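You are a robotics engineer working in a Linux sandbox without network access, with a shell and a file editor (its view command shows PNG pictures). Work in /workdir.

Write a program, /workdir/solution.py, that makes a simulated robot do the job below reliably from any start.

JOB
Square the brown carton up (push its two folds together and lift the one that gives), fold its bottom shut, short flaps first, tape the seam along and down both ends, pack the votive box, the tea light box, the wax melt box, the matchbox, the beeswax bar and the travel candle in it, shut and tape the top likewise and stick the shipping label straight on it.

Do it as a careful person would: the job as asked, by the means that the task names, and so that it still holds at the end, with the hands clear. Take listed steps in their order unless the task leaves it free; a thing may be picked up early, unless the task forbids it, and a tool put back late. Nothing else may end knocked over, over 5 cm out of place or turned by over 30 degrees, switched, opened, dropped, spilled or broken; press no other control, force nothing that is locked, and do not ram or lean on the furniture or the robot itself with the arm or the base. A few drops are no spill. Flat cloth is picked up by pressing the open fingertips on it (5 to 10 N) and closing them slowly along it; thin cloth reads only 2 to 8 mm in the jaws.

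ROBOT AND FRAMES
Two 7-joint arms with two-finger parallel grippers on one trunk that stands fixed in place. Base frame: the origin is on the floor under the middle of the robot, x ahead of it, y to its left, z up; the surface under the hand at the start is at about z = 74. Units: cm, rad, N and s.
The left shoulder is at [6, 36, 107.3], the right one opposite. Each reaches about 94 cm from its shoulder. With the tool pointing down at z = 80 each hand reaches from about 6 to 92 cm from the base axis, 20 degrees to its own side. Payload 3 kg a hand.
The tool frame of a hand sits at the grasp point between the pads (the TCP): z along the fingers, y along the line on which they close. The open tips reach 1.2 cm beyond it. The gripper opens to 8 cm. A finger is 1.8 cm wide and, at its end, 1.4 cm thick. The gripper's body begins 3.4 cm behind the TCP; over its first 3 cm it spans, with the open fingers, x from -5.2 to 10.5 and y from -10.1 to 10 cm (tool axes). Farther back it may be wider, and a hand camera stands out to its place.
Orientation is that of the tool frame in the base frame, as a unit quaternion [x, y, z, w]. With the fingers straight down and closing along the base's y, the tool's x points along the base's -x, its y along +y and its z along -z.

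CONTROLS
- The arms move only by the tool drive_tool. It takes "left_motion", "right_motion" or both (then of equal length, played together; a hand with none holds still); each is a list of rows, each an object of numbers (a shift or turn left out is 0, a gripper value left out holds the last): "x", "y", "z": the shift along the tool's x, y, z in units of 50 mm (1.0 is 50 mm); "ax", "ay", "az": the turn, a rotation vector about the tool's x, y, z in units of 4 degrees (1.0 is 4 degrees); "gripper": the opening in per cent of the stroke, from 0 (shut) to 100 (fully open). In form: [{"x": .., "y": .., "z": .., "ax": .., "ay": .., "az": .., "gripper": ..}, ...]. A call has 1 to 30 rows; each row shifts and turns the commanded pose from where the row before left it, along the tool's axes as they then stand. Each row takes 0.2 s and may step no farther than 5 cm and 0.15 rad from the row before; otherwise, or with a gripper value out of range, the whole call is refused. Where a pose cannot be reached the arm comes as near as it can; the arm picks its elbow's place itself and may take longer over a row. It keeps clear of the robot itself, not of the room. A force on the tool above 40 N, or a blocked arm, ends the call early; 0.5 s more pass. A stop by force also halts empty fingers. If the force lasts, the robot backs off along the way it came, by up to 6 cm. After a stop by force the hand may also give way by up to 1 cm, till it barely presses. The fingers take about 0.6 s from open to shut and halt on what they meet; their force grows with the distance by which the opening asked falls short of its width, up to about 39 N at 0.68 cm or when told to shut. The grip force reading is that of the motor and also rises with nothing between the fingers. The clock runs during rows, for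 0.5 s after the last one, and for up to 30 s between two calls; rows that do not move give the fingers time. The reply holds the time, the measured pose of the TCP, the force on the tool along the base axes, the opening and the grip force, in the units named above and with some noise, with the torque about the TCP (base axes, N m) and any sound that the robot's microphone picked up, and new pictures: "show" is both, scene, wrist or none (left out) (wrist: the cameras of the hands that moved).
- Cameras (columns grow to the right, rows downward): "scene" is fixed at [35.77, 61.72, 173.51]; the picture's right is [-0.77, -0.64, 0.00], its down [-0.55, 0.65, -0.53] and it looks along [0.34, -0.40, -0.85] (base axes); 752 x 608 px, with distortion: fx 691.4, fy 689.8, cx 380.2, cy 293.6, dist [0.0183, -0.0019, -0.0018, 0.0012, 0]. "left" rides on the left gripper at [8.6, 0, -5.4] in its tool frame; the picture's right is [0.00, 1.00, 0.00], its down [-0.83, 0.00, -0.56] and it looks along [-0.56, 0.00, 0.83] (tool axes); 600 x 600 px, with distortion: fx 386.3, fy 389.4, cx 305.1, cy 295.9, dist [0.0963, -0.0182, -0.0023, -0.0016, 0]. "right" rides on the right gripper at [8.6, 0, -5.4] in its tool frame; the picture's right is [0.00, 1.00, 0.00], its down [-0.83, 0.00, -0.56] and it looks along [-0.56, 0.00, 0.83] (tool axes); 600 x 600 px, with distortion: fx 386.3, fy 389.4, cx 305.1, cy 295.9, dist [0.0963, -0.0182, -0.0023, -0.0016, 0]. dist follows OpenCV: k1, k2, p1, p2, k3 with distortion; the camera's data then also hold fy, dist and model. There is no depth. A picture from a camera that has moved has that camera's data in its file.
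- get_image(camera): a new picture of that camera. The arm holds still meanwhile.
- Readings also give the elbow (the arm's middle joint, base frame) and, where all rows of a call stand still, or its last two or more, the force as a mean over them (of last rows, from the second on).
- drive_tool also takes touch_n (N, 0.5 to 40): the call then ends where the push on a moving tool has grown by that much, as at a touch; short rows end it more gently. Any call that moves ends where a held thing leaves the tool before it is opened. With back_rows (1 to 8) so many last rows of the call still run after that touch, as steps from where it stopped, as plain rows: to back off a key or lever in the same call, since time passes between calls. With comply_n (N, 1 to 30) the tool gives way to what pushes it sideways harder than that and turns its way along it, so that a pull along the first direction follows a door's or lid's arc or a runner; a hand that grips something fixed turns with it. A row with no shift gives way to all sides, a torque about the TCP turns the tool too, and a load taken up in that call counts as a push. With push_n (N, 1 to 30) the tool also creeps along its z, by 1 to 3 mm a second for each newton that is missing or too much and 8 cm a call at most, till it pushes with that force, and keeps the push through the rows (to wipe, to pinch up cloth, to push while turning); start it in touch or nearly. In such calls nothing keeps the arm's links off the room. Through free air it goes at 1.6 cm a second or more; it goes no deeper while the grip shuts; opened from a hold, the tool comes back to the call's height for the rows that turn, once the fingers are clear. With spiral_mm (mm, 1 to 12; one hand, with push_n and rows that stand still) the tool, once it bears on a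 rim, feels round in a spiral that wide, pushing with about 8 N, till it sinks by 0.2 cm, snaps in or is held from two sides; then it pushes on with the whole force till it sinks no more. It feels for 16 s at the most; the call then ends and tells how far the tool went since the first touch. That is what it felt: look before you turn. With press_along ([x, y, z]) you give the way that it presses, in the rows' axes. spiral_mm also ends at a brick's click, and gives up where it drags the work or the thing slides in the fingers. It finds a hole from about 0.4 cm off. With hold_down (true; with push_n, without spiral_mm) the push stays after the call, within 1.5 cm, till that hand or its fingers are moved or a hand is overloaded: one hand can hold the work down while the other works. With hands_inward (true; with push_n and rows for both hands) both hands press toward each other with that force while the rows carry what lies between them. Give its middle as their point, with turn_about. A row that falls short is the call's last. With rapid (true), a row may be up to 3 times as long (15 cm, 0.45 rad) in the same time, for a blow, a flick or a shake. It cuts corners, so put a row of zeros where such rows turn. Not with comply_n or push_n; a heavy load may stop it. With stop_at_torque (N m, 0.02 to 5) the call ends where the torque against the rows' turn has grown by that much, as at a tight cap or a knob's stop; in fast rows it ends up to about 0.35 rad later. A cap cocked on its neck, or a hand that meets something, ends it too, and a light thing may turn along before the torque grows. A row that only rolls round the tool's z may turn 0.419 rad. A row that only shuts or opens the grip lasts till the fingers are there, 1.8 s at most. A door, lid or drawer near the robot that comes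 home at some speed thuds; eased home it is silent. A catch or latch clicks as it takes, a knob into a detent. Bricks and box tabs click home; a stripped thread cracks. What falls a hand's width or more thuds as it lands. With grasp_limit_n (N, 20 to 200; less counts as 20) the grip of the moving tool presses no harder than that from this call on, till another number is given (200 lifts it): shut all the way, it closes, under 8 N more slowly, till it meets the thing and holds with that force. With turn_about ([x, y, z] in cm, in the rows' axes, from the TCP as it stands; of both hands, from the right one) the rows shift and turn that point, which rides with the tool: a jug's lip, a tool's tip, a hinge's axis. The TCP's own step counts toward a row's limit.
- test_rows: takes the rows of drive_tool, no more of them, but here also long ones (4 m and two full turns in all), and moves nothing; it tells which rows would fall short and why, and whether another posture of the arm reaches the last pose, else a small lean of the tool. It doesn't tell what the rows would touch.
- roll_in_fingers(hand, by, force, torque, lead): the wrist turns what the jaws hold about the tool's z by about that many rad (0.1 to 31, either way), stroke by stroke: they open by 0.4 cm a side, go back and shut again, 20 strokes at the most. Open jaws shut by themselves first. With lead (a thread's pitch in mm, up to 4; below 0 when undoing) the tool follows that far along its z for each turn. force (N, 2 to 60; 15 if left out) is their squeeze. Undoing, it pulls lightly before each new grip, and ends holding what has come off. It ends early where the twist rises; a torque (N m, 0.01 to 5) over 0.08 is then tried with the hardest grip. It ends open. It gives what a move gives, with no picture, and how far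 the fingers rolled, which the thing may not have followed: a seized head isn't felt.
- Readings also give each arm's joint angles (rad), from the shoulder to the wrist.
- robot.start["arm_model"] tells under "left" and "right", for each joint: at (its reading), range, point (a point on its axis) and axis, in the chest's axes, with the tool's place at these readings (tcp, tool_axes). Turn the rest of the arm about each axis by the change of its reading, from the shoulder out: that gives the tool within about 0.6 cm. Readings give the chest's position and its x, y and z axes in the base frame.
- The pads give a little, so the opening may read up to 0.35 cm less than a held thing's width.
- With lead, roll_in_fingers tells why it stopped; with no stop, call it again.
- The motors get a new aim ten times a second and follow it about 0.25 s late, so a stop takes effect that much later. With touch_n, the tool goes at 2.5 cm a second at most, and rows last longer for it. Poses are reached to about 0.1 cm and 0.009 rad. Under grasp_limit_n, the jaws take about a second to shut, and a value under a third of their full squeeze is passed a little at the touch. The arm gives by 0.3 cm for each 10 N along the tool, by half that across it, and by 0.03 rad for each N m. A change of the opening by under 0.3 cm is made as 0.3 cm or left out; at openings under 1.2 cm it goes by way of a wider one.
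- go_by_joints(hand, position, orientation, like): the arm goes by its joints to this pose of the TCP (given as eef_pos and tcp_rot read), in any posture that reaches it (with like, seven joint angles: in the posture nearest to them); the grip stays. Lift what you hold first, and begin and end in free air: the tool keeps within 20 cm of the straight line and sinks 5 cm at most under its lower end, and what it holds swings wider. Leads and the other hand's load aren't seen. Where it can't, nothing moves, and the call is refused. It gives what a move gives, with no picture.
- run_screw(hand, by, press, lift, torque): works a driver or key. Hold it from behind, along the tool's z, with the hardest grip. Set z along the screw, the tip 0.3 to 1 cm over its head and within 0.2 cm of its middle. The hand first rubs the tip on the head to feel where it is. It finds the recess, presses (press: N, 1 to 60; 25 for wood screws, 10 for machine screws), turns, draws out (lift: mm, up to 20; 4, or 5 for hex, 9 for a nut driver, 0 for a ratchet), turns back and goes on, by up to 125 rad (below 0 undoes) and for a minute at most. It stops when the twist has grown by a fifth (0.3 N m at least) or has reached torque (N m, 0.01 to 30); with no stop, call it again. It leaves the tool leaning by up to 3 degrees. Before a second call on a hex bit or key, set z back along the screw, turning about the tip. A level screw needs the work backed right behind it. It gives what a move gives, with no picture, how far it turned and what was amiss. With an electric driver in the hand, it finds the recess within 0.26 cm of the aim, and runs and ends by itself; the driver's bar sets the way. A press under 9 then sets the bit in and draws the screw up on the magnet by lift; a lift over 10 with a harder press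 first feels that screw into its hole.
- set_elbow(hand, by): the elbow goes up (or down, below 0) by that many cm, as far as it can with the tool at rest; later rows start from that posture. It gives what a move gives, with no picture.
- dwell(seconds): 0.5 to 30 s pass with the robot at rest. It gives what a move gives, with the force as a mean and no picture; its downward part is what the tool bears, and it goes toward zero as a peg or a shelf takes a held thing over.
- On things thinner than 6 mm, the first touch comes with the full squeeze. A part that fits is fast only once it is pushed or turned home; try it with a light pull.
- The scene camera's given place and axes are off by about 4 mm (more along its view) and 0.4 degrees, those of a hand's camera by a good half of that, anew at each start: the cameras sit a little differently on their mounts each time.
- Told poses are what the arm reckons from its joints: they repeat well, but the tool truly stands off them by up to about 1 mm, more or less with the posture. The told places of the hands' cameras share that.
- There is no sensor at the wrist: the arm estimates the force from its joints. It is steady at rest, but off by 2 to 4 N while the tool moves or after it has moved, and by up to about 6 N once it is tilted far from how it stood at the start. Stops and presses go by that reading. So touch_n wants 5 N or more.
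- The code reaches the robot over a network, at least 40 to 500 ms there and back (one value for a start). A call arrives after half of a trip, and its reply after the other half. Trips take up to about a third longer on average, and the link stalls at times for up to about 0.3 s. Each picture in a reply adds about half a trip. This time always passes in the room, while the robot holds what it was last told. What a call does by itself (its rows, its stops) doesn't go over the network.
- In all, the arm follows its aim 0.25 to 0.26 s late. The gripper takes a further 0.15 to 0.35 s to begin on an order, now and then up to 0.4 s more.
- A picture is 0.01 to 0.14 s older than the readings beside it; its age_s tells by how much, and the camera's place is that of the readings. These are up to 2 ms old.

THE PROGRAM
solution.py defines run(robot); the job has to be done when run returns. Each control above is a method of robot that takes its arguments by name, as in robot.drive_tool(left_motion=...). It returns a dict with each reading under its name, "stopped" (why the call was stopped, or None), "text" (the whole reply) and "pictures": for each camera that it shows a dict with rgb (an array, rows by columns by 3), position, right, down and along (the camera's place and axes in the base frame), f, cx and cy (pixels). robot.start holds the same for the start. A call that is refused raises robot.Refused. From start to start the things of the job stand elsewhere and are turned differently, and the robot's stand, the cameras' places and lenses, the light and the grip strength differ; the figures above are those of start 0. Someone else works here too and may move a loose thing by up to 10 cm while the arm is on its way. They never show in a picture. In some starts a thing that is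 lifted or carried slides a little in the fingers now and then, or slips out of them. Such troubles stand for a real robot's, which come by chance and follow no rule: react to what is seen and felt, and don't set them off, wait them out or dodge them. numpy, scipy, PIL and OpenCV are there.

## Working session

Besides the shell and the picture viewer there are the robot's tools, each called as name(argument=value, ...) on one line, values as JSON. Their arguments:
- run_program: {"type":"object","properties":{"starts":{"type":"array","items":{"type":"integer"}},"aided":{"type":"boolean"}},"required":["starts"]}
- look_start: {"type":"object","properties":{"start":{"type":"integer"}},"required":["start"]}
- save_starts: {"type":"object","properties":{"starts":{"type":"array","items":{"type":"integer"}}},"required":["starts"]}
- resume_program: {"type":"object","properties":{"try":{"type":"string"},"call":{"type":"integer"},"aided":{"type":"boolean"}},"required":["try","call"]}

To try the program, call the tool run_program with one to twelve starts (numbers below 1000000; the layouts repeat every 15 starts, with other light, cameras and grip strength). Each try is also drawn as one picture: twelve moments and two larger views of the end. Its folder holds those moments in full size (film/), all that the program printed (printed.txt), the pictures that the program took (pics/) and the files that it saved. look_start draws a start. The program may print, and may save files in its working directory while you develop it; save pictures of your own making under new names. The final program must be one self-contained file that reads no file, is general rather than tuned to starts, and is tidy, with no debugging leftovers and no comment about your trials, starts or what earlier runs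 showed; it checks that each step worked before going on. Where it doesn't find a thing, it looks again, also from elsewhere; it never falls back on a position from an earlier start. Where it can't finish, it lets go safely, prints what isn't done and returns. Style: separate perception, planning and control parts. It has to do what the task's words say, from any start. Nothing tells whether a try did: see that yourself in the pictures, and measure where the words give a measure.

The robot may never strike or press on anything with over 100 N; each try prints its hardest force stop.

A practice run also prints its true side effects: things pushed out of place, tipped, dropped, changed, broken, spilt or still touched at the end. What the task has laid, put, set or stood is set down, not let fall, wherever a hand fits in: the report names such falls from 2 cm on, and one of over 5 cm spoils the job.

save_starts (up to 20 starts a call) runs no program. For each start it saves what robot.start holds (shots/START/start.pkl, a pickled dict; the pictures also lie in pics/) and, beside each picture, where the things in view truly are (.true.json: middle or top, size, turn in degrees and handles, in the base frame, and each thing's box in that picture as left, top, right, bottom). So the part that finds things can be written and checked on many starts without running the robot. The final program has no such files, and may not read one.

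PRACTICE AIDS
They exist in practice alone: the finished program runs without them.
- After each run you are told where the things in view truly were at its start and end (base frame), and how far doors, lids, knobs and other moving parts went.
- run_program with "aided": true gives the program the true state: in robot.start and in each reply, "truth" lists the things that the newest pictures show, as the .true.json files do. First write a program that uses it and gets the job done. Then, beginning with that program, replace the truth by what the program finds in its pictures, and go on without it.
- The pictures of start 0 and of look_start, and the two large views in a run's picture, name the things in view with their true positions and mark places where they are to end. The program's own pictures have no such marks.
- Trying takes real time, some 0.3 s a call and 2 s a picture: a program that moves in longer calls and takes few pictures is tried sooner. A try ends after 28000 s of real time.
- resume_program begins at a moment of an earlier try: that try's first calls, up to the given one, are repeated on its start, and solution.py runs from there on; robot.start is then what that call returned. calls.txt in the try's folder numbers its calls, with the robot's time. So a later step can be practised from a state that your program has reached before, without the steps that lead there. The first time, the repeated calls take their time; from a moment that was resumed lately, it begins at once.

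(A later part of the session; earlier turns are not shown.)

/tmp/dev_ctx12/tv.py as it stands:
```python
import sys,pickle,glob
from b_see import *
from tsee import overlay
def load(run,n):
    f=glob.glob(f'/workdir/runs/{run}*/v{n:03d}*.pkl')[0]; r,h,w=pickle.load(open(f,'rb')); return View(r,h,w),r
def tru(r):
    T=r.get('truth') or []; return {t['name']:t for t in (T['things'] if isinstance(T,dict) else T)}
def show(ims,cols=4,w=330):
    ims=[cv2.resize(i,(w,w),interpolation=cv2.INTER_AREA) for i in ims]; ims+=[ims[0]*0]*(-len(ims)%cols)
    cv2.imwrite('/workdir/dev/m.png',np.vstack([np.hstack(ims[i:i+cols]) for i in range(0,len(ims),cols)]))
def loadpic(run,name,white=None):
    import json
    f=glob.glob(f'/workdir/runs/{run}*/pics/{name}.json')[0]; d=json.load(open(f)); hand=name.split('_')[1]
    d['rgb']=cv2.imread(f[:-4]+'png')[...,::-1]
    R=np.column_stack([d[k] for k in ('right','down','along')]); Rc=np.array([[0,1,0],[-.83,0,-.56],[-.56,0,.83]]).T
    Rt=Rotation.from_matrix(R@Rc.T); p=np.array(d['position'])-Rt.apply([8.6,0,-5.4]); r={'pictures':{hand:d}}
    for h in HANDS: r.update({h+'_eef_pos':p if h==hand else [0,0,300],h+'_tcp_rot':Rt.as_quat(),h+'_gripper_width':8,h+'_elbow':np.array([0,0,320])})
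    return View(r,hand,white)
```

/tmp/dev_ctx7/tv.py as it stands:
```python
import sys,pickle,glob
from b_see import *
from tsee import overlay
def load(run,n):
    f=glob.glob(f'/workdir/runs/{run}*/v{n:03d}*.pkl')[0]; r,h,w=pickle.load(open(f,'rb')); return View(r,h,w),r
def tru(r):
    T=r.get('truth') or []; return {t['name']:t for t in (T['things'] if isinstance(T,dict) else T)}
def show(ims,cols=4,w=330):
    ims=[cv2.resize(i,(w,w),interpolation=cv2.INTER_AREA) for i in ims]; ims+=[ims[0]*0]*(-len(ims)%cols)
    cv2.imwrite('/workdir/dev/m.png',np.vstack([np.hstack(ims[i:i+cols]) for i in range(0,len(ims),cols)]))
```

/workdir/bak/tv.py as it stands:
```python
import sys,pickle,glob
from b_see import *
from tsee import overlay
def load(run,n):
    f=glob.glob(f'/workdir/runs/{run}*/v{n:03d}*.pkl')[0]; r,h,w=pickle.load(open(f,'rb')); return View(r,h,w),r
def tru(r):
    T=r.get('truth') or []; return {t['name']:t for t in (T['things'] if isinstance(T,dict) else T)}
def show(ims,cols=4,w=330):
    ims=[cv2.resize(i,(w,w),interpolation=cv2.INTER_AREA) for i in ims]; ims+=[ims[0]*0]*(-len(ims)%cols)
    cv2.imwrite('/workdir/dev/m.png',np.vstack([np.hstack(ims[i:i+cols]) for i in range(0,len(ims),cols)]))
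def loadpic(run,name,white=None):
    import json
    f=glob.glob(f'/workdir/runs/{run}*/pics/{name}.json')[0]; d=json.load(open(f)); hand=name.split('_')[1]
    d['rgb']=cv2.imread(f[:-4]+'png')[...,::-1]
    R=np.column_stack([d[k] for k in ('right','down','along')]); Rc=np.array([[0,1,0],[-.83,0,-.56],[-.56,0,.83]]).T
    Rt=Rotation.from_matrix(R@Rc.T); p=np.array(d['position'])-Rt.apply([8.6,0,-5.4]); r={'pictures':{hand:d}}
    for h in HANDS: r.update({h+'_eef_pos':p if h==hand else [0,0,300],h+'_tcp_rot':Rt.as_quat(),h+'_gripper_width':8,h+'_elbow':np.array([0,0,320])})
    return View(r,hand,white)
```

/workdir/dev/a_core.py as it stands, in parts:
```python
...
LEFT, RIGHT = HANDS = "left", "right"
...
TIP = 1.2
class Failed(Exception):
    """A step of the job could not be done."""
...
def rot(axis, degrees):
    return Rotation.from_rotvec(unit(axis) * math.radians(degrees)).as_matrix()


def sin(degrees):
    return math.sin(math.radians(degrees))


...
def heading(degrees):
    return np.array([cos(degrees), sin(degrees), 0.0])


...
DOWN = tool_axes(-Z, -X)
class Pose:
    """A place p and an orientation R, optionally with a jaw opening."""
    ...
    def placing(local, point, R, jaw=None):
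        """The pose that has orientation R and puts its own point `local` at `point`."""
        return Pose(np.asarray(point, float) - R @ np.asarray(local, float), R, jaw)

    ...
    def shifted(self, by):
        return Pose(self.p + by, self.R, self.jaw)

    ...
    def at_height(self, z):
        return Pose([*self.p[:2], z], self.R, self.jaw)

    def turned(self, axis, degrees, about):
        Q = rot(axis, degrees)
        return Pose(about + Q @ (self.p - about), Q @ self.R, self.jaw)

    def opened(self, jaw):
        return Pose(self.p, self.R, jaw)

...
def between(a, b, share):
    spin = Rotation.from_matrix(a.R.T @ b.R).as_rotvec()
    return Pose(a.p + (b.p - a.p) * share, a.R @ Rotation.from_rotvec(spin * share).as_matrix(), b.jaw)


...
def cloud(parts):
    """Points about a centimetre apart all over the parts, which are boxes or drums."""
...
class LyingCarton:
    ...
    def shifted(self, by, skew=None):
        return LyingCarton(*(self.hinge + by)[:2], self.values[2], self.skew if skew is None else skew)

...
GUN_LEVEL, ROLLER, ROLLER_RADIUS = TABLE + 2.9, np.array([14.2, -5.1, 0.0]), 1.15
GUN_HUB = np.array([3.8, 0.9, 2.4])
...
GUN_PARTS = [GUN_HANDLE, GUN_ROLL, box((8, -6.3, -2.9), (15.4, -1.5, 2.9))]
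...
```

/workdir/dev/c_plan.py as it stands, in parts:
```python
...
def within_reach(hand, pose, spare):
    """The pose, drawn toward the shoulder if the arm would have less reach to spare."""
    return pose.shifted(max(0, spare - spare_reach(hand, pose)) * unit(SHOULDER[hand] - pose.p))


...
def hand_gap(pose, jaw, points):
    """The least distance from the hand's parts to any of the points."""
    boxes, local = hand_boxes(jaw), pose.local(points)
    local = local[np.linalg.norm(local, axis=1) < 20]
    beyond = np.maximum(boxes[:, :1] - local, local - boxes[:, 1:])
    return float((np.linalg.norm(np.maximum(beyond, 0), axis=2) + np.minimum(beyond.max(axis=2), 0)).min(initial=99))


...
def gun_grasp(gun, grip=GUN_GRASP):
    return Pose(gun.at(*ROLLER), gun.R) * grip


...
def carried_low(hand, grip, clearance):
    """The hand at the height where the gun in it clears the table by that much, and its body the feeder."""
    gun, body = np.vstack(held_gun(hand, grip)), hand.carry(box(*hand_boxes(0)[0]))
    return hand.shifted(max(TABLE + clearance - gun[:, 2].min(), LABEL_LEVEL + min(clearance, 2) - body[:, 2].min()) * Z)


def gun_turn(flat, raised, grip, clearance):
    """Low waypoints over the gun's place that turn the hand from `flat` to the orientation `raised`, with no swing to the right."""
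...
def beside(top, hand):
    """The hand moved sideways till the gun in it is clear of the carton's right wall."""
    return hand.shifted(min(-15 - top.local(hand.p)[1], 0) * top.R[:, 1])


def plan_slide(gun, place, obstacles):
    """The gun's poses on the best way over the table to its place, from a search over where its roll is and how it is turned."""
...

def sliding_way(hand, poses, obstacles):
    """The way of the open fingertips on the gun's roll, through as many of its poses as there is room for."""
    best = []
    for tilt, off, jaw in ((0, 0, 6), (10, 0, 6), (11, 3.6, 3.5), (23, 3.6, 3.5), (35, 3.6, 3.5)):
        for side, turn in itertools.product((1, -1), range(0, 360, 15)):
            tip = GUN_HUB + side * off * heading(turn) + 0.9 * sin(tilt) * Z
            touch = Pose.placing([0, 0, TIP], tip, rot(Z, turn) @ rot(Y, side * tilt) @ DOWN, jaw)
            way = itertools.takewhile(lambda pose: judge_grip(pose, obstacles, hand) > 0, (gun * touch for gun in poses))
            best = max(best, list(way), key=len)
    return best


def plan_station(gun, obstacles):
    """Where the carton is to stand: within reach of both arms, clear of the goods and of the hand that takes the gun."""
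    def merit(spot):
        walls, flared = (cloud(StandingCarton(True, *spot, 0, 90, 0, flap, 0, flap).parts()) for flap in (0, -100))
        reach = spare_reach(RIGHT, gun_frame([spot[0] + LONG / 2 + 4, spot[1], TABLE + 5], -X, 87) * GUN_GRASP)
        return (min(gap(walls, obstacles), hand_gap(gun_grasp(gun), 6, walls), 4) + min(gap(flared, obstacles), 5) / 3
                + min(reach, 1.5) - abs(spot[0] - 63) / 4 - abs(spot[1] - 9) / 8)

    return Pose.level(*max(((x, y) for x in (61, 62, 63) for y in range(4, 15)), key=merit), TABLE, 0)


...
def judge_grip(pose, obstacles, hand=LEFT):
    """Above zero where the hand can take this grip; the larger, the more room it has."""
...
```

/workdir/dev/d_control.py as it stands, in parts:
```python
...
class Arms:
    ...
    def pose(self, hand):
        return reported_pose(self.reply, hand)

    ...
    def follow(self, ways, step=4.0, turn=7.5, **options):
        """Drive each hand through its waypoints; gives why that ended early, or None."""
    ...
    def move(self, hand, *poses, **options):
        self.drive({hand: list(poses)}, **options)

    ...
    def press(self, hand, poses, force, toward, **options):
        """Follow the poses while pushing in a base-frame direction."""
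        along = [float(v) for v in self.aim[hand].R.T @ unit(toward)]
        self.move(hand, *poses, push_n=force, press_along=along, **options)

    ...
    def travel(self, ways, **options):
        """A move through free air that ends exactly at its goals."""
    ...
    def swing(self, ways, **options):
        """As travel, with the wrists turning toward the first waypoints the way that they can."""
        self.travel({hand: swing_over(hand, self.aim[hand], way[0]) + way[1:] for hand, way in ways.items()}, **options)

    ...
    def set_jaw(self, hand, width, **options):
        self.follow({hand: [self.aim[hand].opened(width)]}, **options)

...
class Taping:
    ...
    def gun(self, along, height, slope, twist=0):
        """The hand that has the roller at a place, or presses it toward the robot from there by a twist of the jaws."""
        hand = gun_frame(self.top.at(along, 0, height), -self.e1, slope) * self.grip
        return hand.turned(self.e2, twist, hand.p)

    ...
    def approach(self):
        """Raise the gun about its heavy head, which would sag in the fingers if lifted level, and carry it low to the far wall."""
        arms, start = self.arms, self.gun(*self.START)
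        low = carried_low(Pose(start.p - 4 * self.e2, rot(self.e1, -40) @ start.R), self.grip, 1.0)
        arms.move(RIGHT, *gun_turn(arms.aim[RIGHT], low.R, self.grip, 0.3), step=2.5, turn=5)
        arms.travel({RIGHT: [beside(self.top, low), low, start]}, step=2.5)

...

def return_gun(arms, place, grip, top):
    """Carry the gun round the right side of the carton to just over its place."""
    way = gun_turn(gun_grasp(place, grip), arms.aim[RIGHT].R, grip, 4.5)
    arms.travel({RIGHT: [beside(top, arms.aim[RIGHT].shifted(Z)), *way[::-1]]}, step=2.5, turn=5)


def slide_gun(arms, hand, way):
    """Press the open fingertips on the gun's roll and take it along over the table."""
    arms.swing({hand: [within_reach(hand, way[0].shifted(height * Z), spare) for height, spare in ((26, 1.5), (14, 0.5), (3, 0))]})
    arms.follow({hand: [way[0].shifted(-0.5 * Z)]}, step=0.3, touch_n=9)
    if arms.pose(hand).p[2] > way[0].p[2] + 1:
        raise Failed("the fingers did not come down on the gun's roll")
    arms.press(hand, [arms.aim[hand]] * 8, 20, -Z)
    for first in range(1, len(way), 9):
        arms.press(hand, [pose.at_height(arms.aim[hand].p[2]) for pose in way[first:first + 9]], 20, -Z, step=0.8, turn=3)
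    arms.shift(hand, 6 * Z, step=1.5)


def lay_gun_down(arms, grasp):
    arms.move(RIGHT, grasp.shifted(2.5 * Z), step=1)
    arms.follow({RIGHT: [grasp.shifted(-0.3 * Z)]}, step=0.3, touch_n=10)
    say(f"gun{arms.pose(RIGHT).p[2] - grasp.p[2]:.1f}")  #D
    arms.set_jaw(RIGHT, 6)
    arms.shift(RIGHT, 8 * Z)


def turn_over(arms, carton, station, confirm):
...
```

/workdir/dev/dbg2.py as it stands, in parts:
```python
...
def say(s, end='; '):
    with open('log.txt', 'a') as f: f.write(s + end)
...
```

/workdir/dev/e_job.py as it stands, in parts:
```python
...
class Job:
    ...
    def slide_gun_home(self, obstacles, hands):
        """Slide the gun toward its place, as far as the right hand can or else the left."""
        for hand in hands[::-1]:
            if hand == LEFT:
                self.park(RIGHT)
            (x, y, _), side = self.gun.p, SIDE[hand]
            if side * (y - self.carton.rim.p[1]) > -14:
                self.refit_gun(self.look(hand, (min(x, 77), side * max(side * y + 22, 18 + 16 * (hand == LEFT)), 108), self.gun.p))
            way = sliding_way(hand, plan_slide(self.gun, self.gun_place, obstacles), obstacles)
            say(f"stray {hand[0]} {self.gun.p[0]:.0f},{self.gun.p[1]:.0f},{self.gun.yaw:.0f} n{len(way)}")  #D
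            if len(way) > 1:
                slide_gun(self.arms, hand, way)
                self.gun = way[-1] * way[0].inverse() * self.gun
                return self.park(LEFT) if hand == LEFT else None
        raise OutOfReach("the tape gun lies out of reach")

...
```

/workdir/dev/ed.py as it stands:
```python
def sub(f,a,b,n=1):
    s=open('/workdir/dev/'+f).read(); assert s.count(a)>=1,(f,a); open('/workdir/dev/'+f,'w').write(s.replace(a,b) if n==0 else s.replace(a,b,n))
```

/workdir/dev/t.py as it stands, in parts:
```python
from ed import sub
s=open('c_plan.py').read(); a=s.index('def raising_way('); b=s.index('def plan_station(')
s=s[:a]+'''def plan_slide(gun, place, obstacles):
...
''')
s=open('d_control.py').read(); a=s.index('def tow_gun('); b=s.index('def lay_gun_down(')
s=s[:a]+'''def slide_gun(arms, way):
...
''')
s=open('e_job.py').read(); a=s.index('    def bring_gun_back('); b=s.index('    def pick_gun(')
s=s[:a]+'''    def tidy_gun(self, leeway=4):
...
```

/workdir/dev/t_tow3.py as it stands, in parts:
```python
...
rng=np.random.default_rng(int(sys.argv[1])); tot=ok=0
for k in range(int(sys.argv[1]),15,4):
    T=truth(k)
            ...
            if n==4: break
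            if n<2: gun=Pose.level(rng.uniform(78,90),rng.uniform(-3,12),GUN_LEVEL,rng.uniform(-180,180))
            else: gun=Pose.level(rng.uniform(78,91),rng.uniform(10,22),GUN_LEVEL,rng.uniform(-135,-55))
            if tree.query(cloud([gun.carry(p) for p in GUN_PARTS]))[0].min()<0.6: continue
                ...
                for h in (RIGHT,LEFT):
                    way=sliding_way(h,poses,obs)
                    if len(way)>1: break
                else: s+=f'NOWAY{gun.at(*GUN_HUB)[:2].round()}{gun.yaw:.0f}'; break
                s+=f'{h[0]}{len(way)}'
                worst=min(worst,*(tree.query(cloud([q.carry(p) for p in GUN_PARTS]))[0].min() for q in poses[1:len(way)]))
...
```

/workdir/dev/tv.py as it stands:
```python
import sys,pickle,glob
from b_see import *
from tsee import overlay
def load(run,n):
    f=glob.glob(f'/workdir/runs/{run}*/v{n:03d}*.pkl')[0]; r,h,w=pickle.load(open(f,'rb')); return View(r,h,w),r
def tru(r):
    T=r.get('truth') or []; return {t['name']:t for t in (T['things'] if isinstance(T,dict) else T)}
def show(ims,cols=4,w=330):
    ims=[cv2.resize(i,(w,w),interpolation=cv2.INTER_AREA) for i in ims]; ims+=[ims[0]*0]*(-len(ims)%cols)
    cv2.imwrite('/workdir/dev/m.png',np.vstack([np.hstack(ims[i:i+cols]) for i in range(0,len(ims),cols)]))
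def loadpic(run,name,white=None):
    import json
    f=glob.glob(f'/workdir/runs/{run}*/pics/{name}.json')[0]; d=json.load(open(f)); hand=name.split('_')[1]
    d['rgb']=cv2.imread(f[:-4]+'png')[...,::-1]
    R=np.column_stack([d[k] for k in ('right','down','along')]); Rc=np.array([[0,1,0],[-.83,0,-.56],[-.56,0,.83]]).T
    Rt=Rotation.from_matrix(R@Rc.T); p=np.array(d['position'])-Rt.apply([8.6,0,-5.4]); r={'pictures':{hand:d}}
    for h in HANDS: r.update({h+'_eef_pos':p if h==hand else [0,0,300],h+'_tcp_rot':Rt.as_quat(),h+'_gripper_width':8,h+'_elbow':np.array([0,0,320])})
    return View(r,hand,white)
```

View /workdir/dev/m.png

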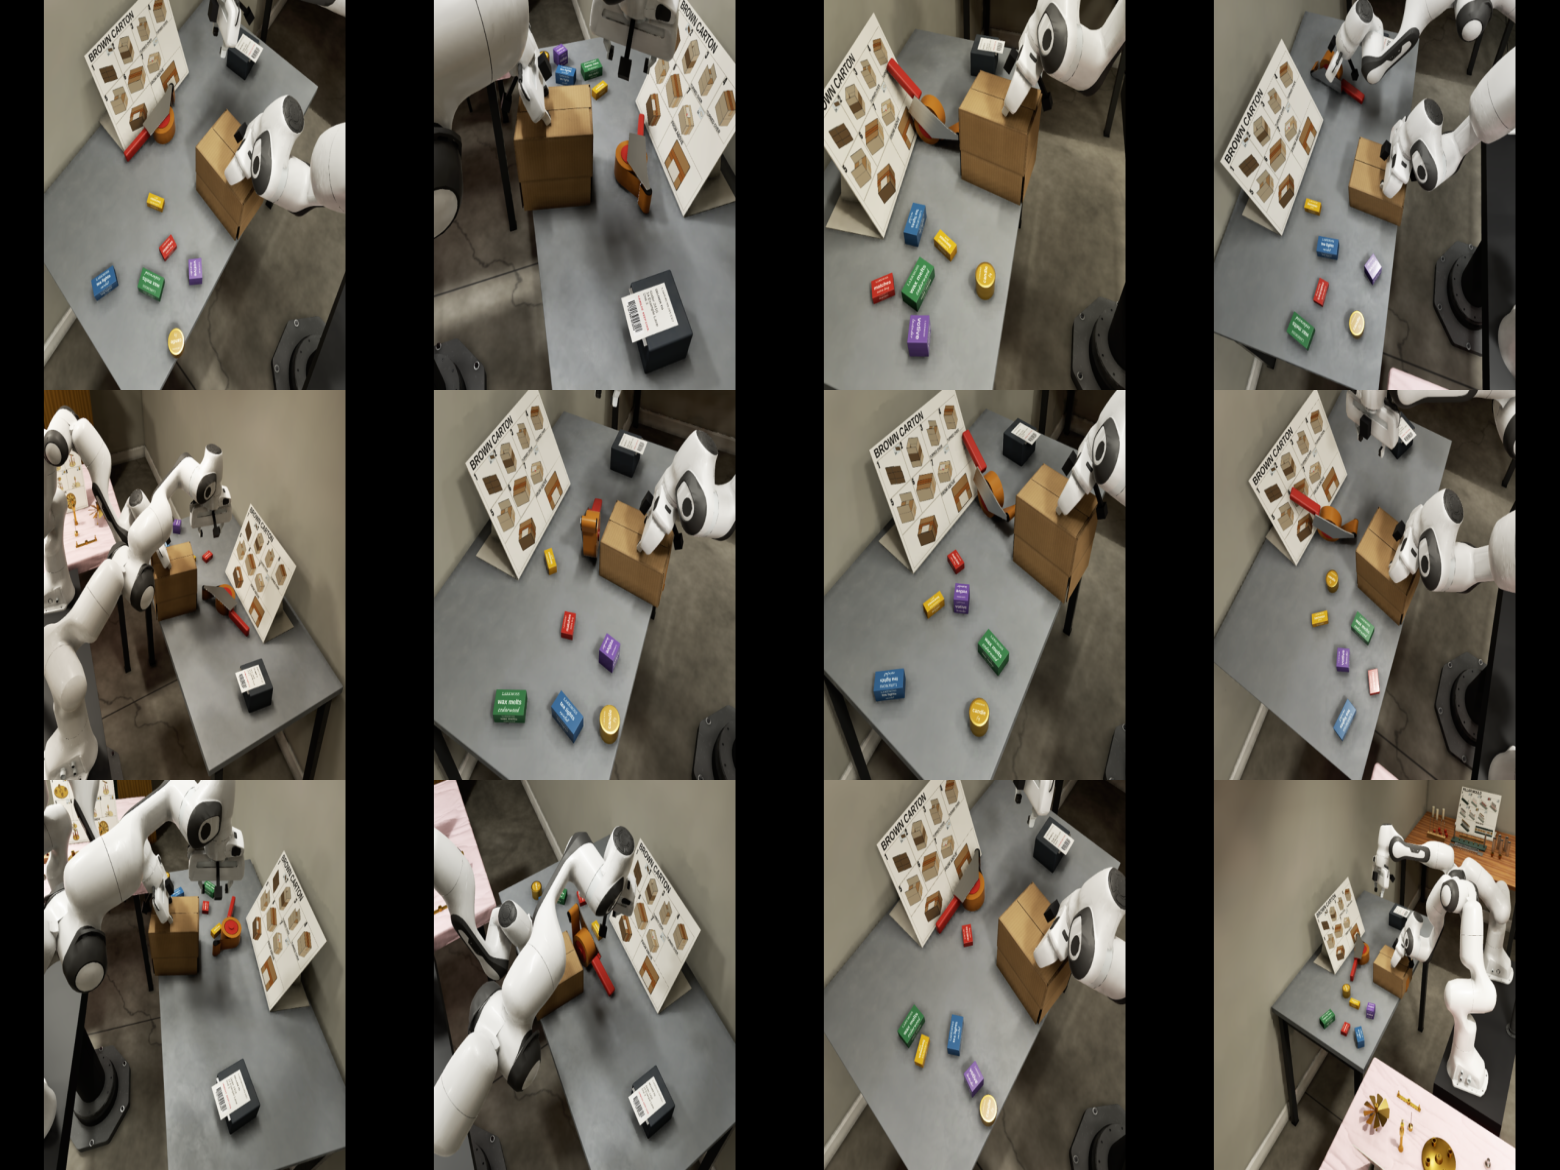

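```bash
cd /workdir/dev
cat > p_.py <<'E'
from tv import *
fs=sorted(glob.glob('/workdir/runs/099_start3/v26*r.pkl'))[-3:]
ims=[]
for f in fs:
    r,h,w=pickle.load(open(f,'rb')); T=r['truth']; T=T['things'] if isinstance(T,dict) else T
    print(f,[t for t in T if 'gun' in t['name']])
r,h,w=pickle.load(open(fs[-1],'rb')); ims.append(np.ascontiguousarray(r['pictures'][h]['rgb'][80:420,100:440,::-1]))
r,h,w=pickle.load(open(fs[-2],'rb')); ims.append(np.ascontiguousarray(r['pictures'][h]['rgb'][60:400,60:400,::-1]))
ims.append(cv2.imread(sorted(glob.glob('/workdir/runs/099_start1/film/*.png'))[-1])[80:260,270:450])
ims.append(cv2.imread(sorted(glob.glob('/workdir/runs/099_start2/film/*.png'))[-1])[30:210,130:310])
show(ims,4,390)
E
./rp p_.py | cut -c1-900; tail -n 3 ../runs/099_start{0,1,2}/calls.txt | cut -c1-100
```

```text
/workdir/runs/099_start3/v265r.pkl []
/workdir/runs/099_start3/v267r.pkl []
/workdir/runs/099_start3/v269r.pkl []
==> ../runs/099_start0/calls.txt <==
142 280.2 s drive_tool
143 281.0 s drive_tool
144 287.3 s drive_tool

==> ../runs/099_start1/calls.txt <==
147 314.8 s drive_tool
148 315.8 s drive_tool
149 321.9 s drive_tool

==> ../runs/099_start2/calls.txt <==
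153 311.9 s drive_tool
154 314.6 s go_by_joints
155 319.3 s drive_tool
```

View /workdir/dev/m.png

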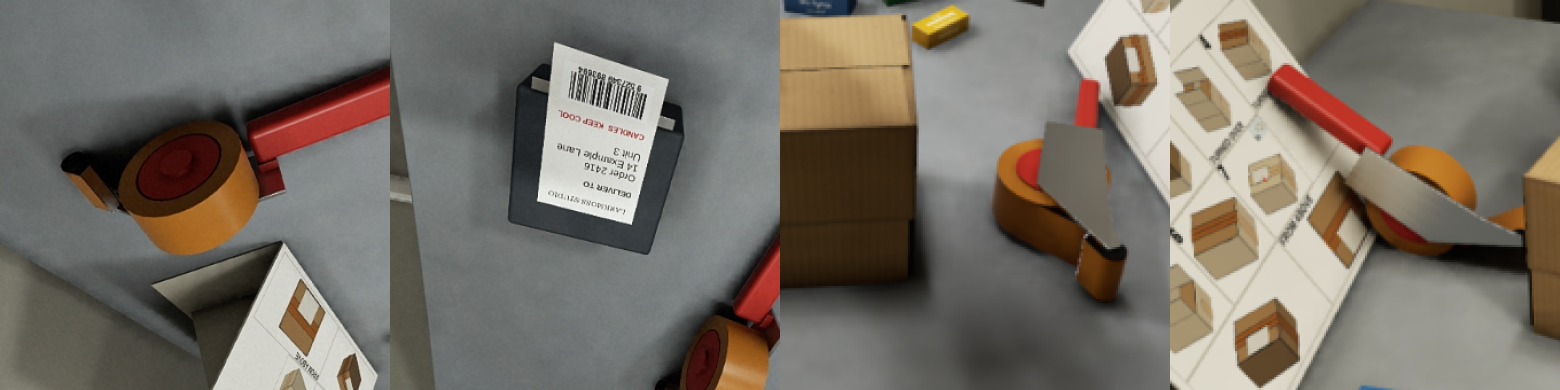

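```bash
cd /workdir/dev; cat > p_.py <<'E'
from ed import sub
s=open('c_plan.py').read()
a=s.index('def sliding_way('); b=s.index('def plan_station(')
s=s[:a]+'''def gun_holds():
    """The hand's holds on the lying gun, in the gun's frame and plainest first: pressed on its roll, or else pinching its handle."""
    for tilt, off, jaw in ((0, 0, 6), (10, 0, 6), (11, 3.6, 3.5), (23, 3.6, 3.5), (35, 3.6, 3.5)):
        for side, turn in itertools.product((1, -1), range(0, 360, 15)):
            tip = GUN_HUB + side * off * heading(turn) + 0.9 * sin(tilt) * Z
            yield Pose.placing([0, 0, TIP], tip, rot(Z, turn) @ rot(Y, side * tilt) @ DOWN, jaw), False
    for roll, pitch, along, turn in itertools.product((0, 11, -11, 22, -22), (0, -15, 15, -30, 30), (-13, -10, -7), (0, 180)):
        pinch = Pose([along, -1.7, 0.3], rot(X, roll) @ rot(Y, pitch) @ rot(Z, turn) @ DOWN, 5)
        if hand_gap(pinch, pinch.jaw, cloud(GUN_PARTS[1:])) > 0.3:
            yield pinch, True


def sliding_way(hand, poses, obstacles):
    """The hand's way with the gun through as many of its poses as there is room for, and whether it pinches the handle."""
    best = [], False
    for hold, pinched in gun_holds():
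        way = list(itertools.takewhile(lambda pose: judge_grip(pose, obstacles, hand) > 0, (gun * hold for gun in poses)))
        best = max(best, (way, pinched), key=lambda choice: len(choice[0]) * (0.7 if choice[1] else 1))
    return best


'''+s[b:]
open('c_plan.py','w').write(s)
s=open('d_control.py').read()
a=s.index('def return_gun('); b=s.index('def lay_gun_down(')
s=s[:a]+'''def return_gun(arms, place, grip, top):
    """Carry the gun round the right side of the carton to just over its place: low, and leaning to the side that it lies on."""
    hand = arms.aim[RIGHT].shifted(Z)
    clear = beside(top, hand.turned(top.R[:, 0], min(math.degrees(math.asin(-hand.R[2, 2])) - 45, 0), hand.p))
    way = gun_turn(gun_grasp(place, grip), clear.R, grip, 2)
    arms.travel({RIGHT: [clear, carried_low(between(clear, way[-1], 0.4), grip, 2), *way[::-1]]}, step=3.5, turn=6)


def slide_gun(arms, hand, way, pinched):
    """Take the gun along over the table, by its handle or with the open fingertips pressed on its roll."""
    arms.swing({hand: [within_reach(hand, way[0].shifted(height * Z), spare) for height, spare in ((26, 1.5), (14, 0.5), (4, 0))]})
    arms.follow({hand: [way[0] if pinched else way[0].shifted(-0.5 * Z)]}, step=0.3, touch_n=9)
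    if arms.pose(hand).p[2] > way[0].p[2] + 1:
        raise Failed("the fingers did not come down on the gun as it seemed to lie")
    if pinched:
        arms.set_jaw(hand, 0)
        arms.move(hand, *[pose.opened(None) for pose in way[1:]], step=0.8, turn=3)
        arms.set_jaw(hand, way[0].jaw)
    else:
        arms.press(hand, [arms.aim[hand]] * 8, 20, -Z)
        for first in range(1, len(way), 9):
            arms.press(hand, [pose.at_height(arms.aim[hand].p[2]) for pose in way[first:first + 9]], 20, -Z, step=0.8, turn=3)
    arms.move(hand, within_reach(hand, arms.aim[hand].shifted(7 * Z), 0), step=1.5)


'''+s[b:]
open('d_control.py','w').write(s)
sub('d_control.py','''        arms.travel({RIGHT: [beside(self.top, low), low, start]}, step=2.5)''','''        arms.travel({RIGHT: [beside(self.top, low), low, leaning, start]}, step=3.5)''')
sub('d_control.py','''        low = carried_low(Pose(start.p - 4 * self.e2, rot(self.e1, -40) @ start.R), self.grip, 1.0)
''','''        low = carried_low(Pose(start.p - 4 * self.e2, rot(self.e1, -40) @ start.R), self.grip, 1.0)
        leaning = Pose(start.p - 4 * self.e2 - 5 * Z, low.R)
''')
sub('e_job.py','''            way = sliding_way(hand, plan_slide(self.gun, self.gun_place, obstacles), obstacles)
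            say(f"stray {hand[0]} {self.gun.p[0]:.0f},{self.gun.p[1]:.0f},{self.gun.yaw:.0f} n{len(way)}")  #D
            if len(way) > 1:
                slide_gun(self.arms, hand, way)''','''            way, pinched = sliding_way(hand, plan_slide(self.gun, self.gun_place, obstacles), obstacles)
            say(f"stray {hand[0]} {self.gun.p[0]:.0f},{self.gun.p[1]:.0f},{self.gun.yaw:.0f} n{len(way)}{'p' * pinched}")  #D
            if len(way) > 1:
                slide_gun(self.arms, hand, way, pinched)''')
E
./rp p_.py; python - <<'E'
s=open('/workdir/dev/t_tow3.py').read()
s=s.replace("way=sliding_way(h,poses,obs)","way,pin=sliding_way(h,poses,obs)").replace("s+=f'{h[0]}{len(way)}'","s+=f'{h[0]}{len(way)}'+'p'*pin")
s=s.replace("rng.uniform(78,90),rng.uniform(-3,12),GUN_LEVEL,rng.uniform(-180,180)","rng.uniform(78,86),rng.uniform(2,14),GUN_LEVEL,rng.uniform(-110,-60)").replace("rng.uniform(78,91),rng.uniform(10,22)","rng.uniform(80,90),rng.uniform(14,22)")
s=s.replace("for k in range(int(sys.argv[1]),15,4)","for k in range(int(sys.argv[1]),4,2)")
open('/workdir/dev/t_tow3.py','w').write(s)
E
(timeout 560 ./rp t_tow3.py 0 > /tmp/a.txt 2>&1 &) ; timeout 560 ./rp t_tow3.py 1 > /tmp/b.txt 2>&1; sleep 10; cat /tmp/a.txt /tmp/b.txt
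```

```text
0 False (83,5,-108)l3pr19r7ok (83,11,-83)l7pr19r6okw0.3 (89,14,-77)l10pr19r6okw0.3 (81,19,-83)l4pl2pNOWAY[77. 10.]-52
0 True (86,10,-77)l7pr19r6ok (84,7,-103)l4pr19r6ok (87,18,-110)l6pl7pr19r6okw0.1 (85,21,-60)l15pr19r6okw0.1
2 False (83,6,-90)l5pr25r4okw0.1 (85,5,-79)NOWAY[87.  1.]-79 (81,21,-72)l3l2l2NOWAY[76. 12.]-42 (83,15,-99)l11pr25r4okw0.1
1 False (86,6,-89)l3pNOWAY[83. -1.]-94 (85,7,-83)l3pNOWAY[83.  0.]-86 (85,15,-103)l9pr30r3okw0.2 (82,16,-75)l3pNOWAY[80.  9.]-62
1 True (86,11,-83)l8pr30okw0.2 (82,3,-79)NOWAY[84. -0.]-79 (88,19,-62)l14pr30okw0.2 (81,19,-67)l14pr30okw0.2
3 False (83,5,-68)NOWAY[85.  2.]-68 (82,8,-72)l6pr8r17okw0.3 (81,21,-80)l3l2l2NOWAY[77. 11.]-46 (88,16,-71)l11pr8r17okw0.3
3 True (85,13,-86)l8pr8r17okw0.2 (84,12,-96)l8pr8r17okw0.2 (82,19,-71)l13pr8r17okw0.2 (90,15,-96)l7pl4pr8r17okw0.3
10 16
```

```bash
cd /workdir; ls; ls dev | head -100; ls bak; wc -l dev/a_core.py dev/b_see.py dev/c_plan.py dev/d_control.py dev/e_job.py
```

```text
bak
dev
pics
runs
shots
solution.py
start0
__pycache__
a.png
a_core.py
b.png
b_old.py
b_see.py
build.py
c_plan.py
clear.py
core.py
d_control.py
dbg.py
dbg2.py
dl
drift.py
e_job.py
ed.py
ends.py
final_v1.py
kin.py
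last.py
layouts.py
lg
lib.py
m.png
m2.png
mock.py
mock_extra.py
mont.py
moves.py
p_.py
rp
stats.py
stats2.py
steps.py
steps_old.py
steps_v2.py
sum.py
t.py
t2.py
t3.py
t48.py
t59.py
t64.py
t73.py
t77.py
t_goods.py
t_m.py
t_packed.py
t_tail.py
t_tow.py
t_tow2.py
t_tow3.py
tplan.py
tsee.py
tv.py
unused.py
x_crease.py
x_crease2.py
x_drop.py
x_drop2.py
x_label.py
x_press.py
x_roller.py
x_wall.py
a_core.py
b_old.py
b_see.py
build.py
c_plan.py
clear.py
core.py
d_control.py
dbg.py
dbg2.py
drift.py
e_job.py
ed.py
final_097.py
final_v1.py
kin.py
last.py
layouts.py
lib.py
mock.py
mock_extra.py
mont.py
moves.py
stats.py
stats2.py
steps.py
steps_old.py
steps_v2.py
sum.py
t.py
t2.py
t3.py
t48.py
t_packed.py
t_tow.py
tplan.py
tsee.py
tv.py
x_crease.py
x_crease2.py
x_drop.py
x_label.py
x_press.py
x_roller.py
x_wall.py
   276 dev/a_core.py
   395 dev/b_see.py
   418 dev/c_plan.py
   682 dev/d_control.py
   557 dev/e_job.py
  2328 total
```

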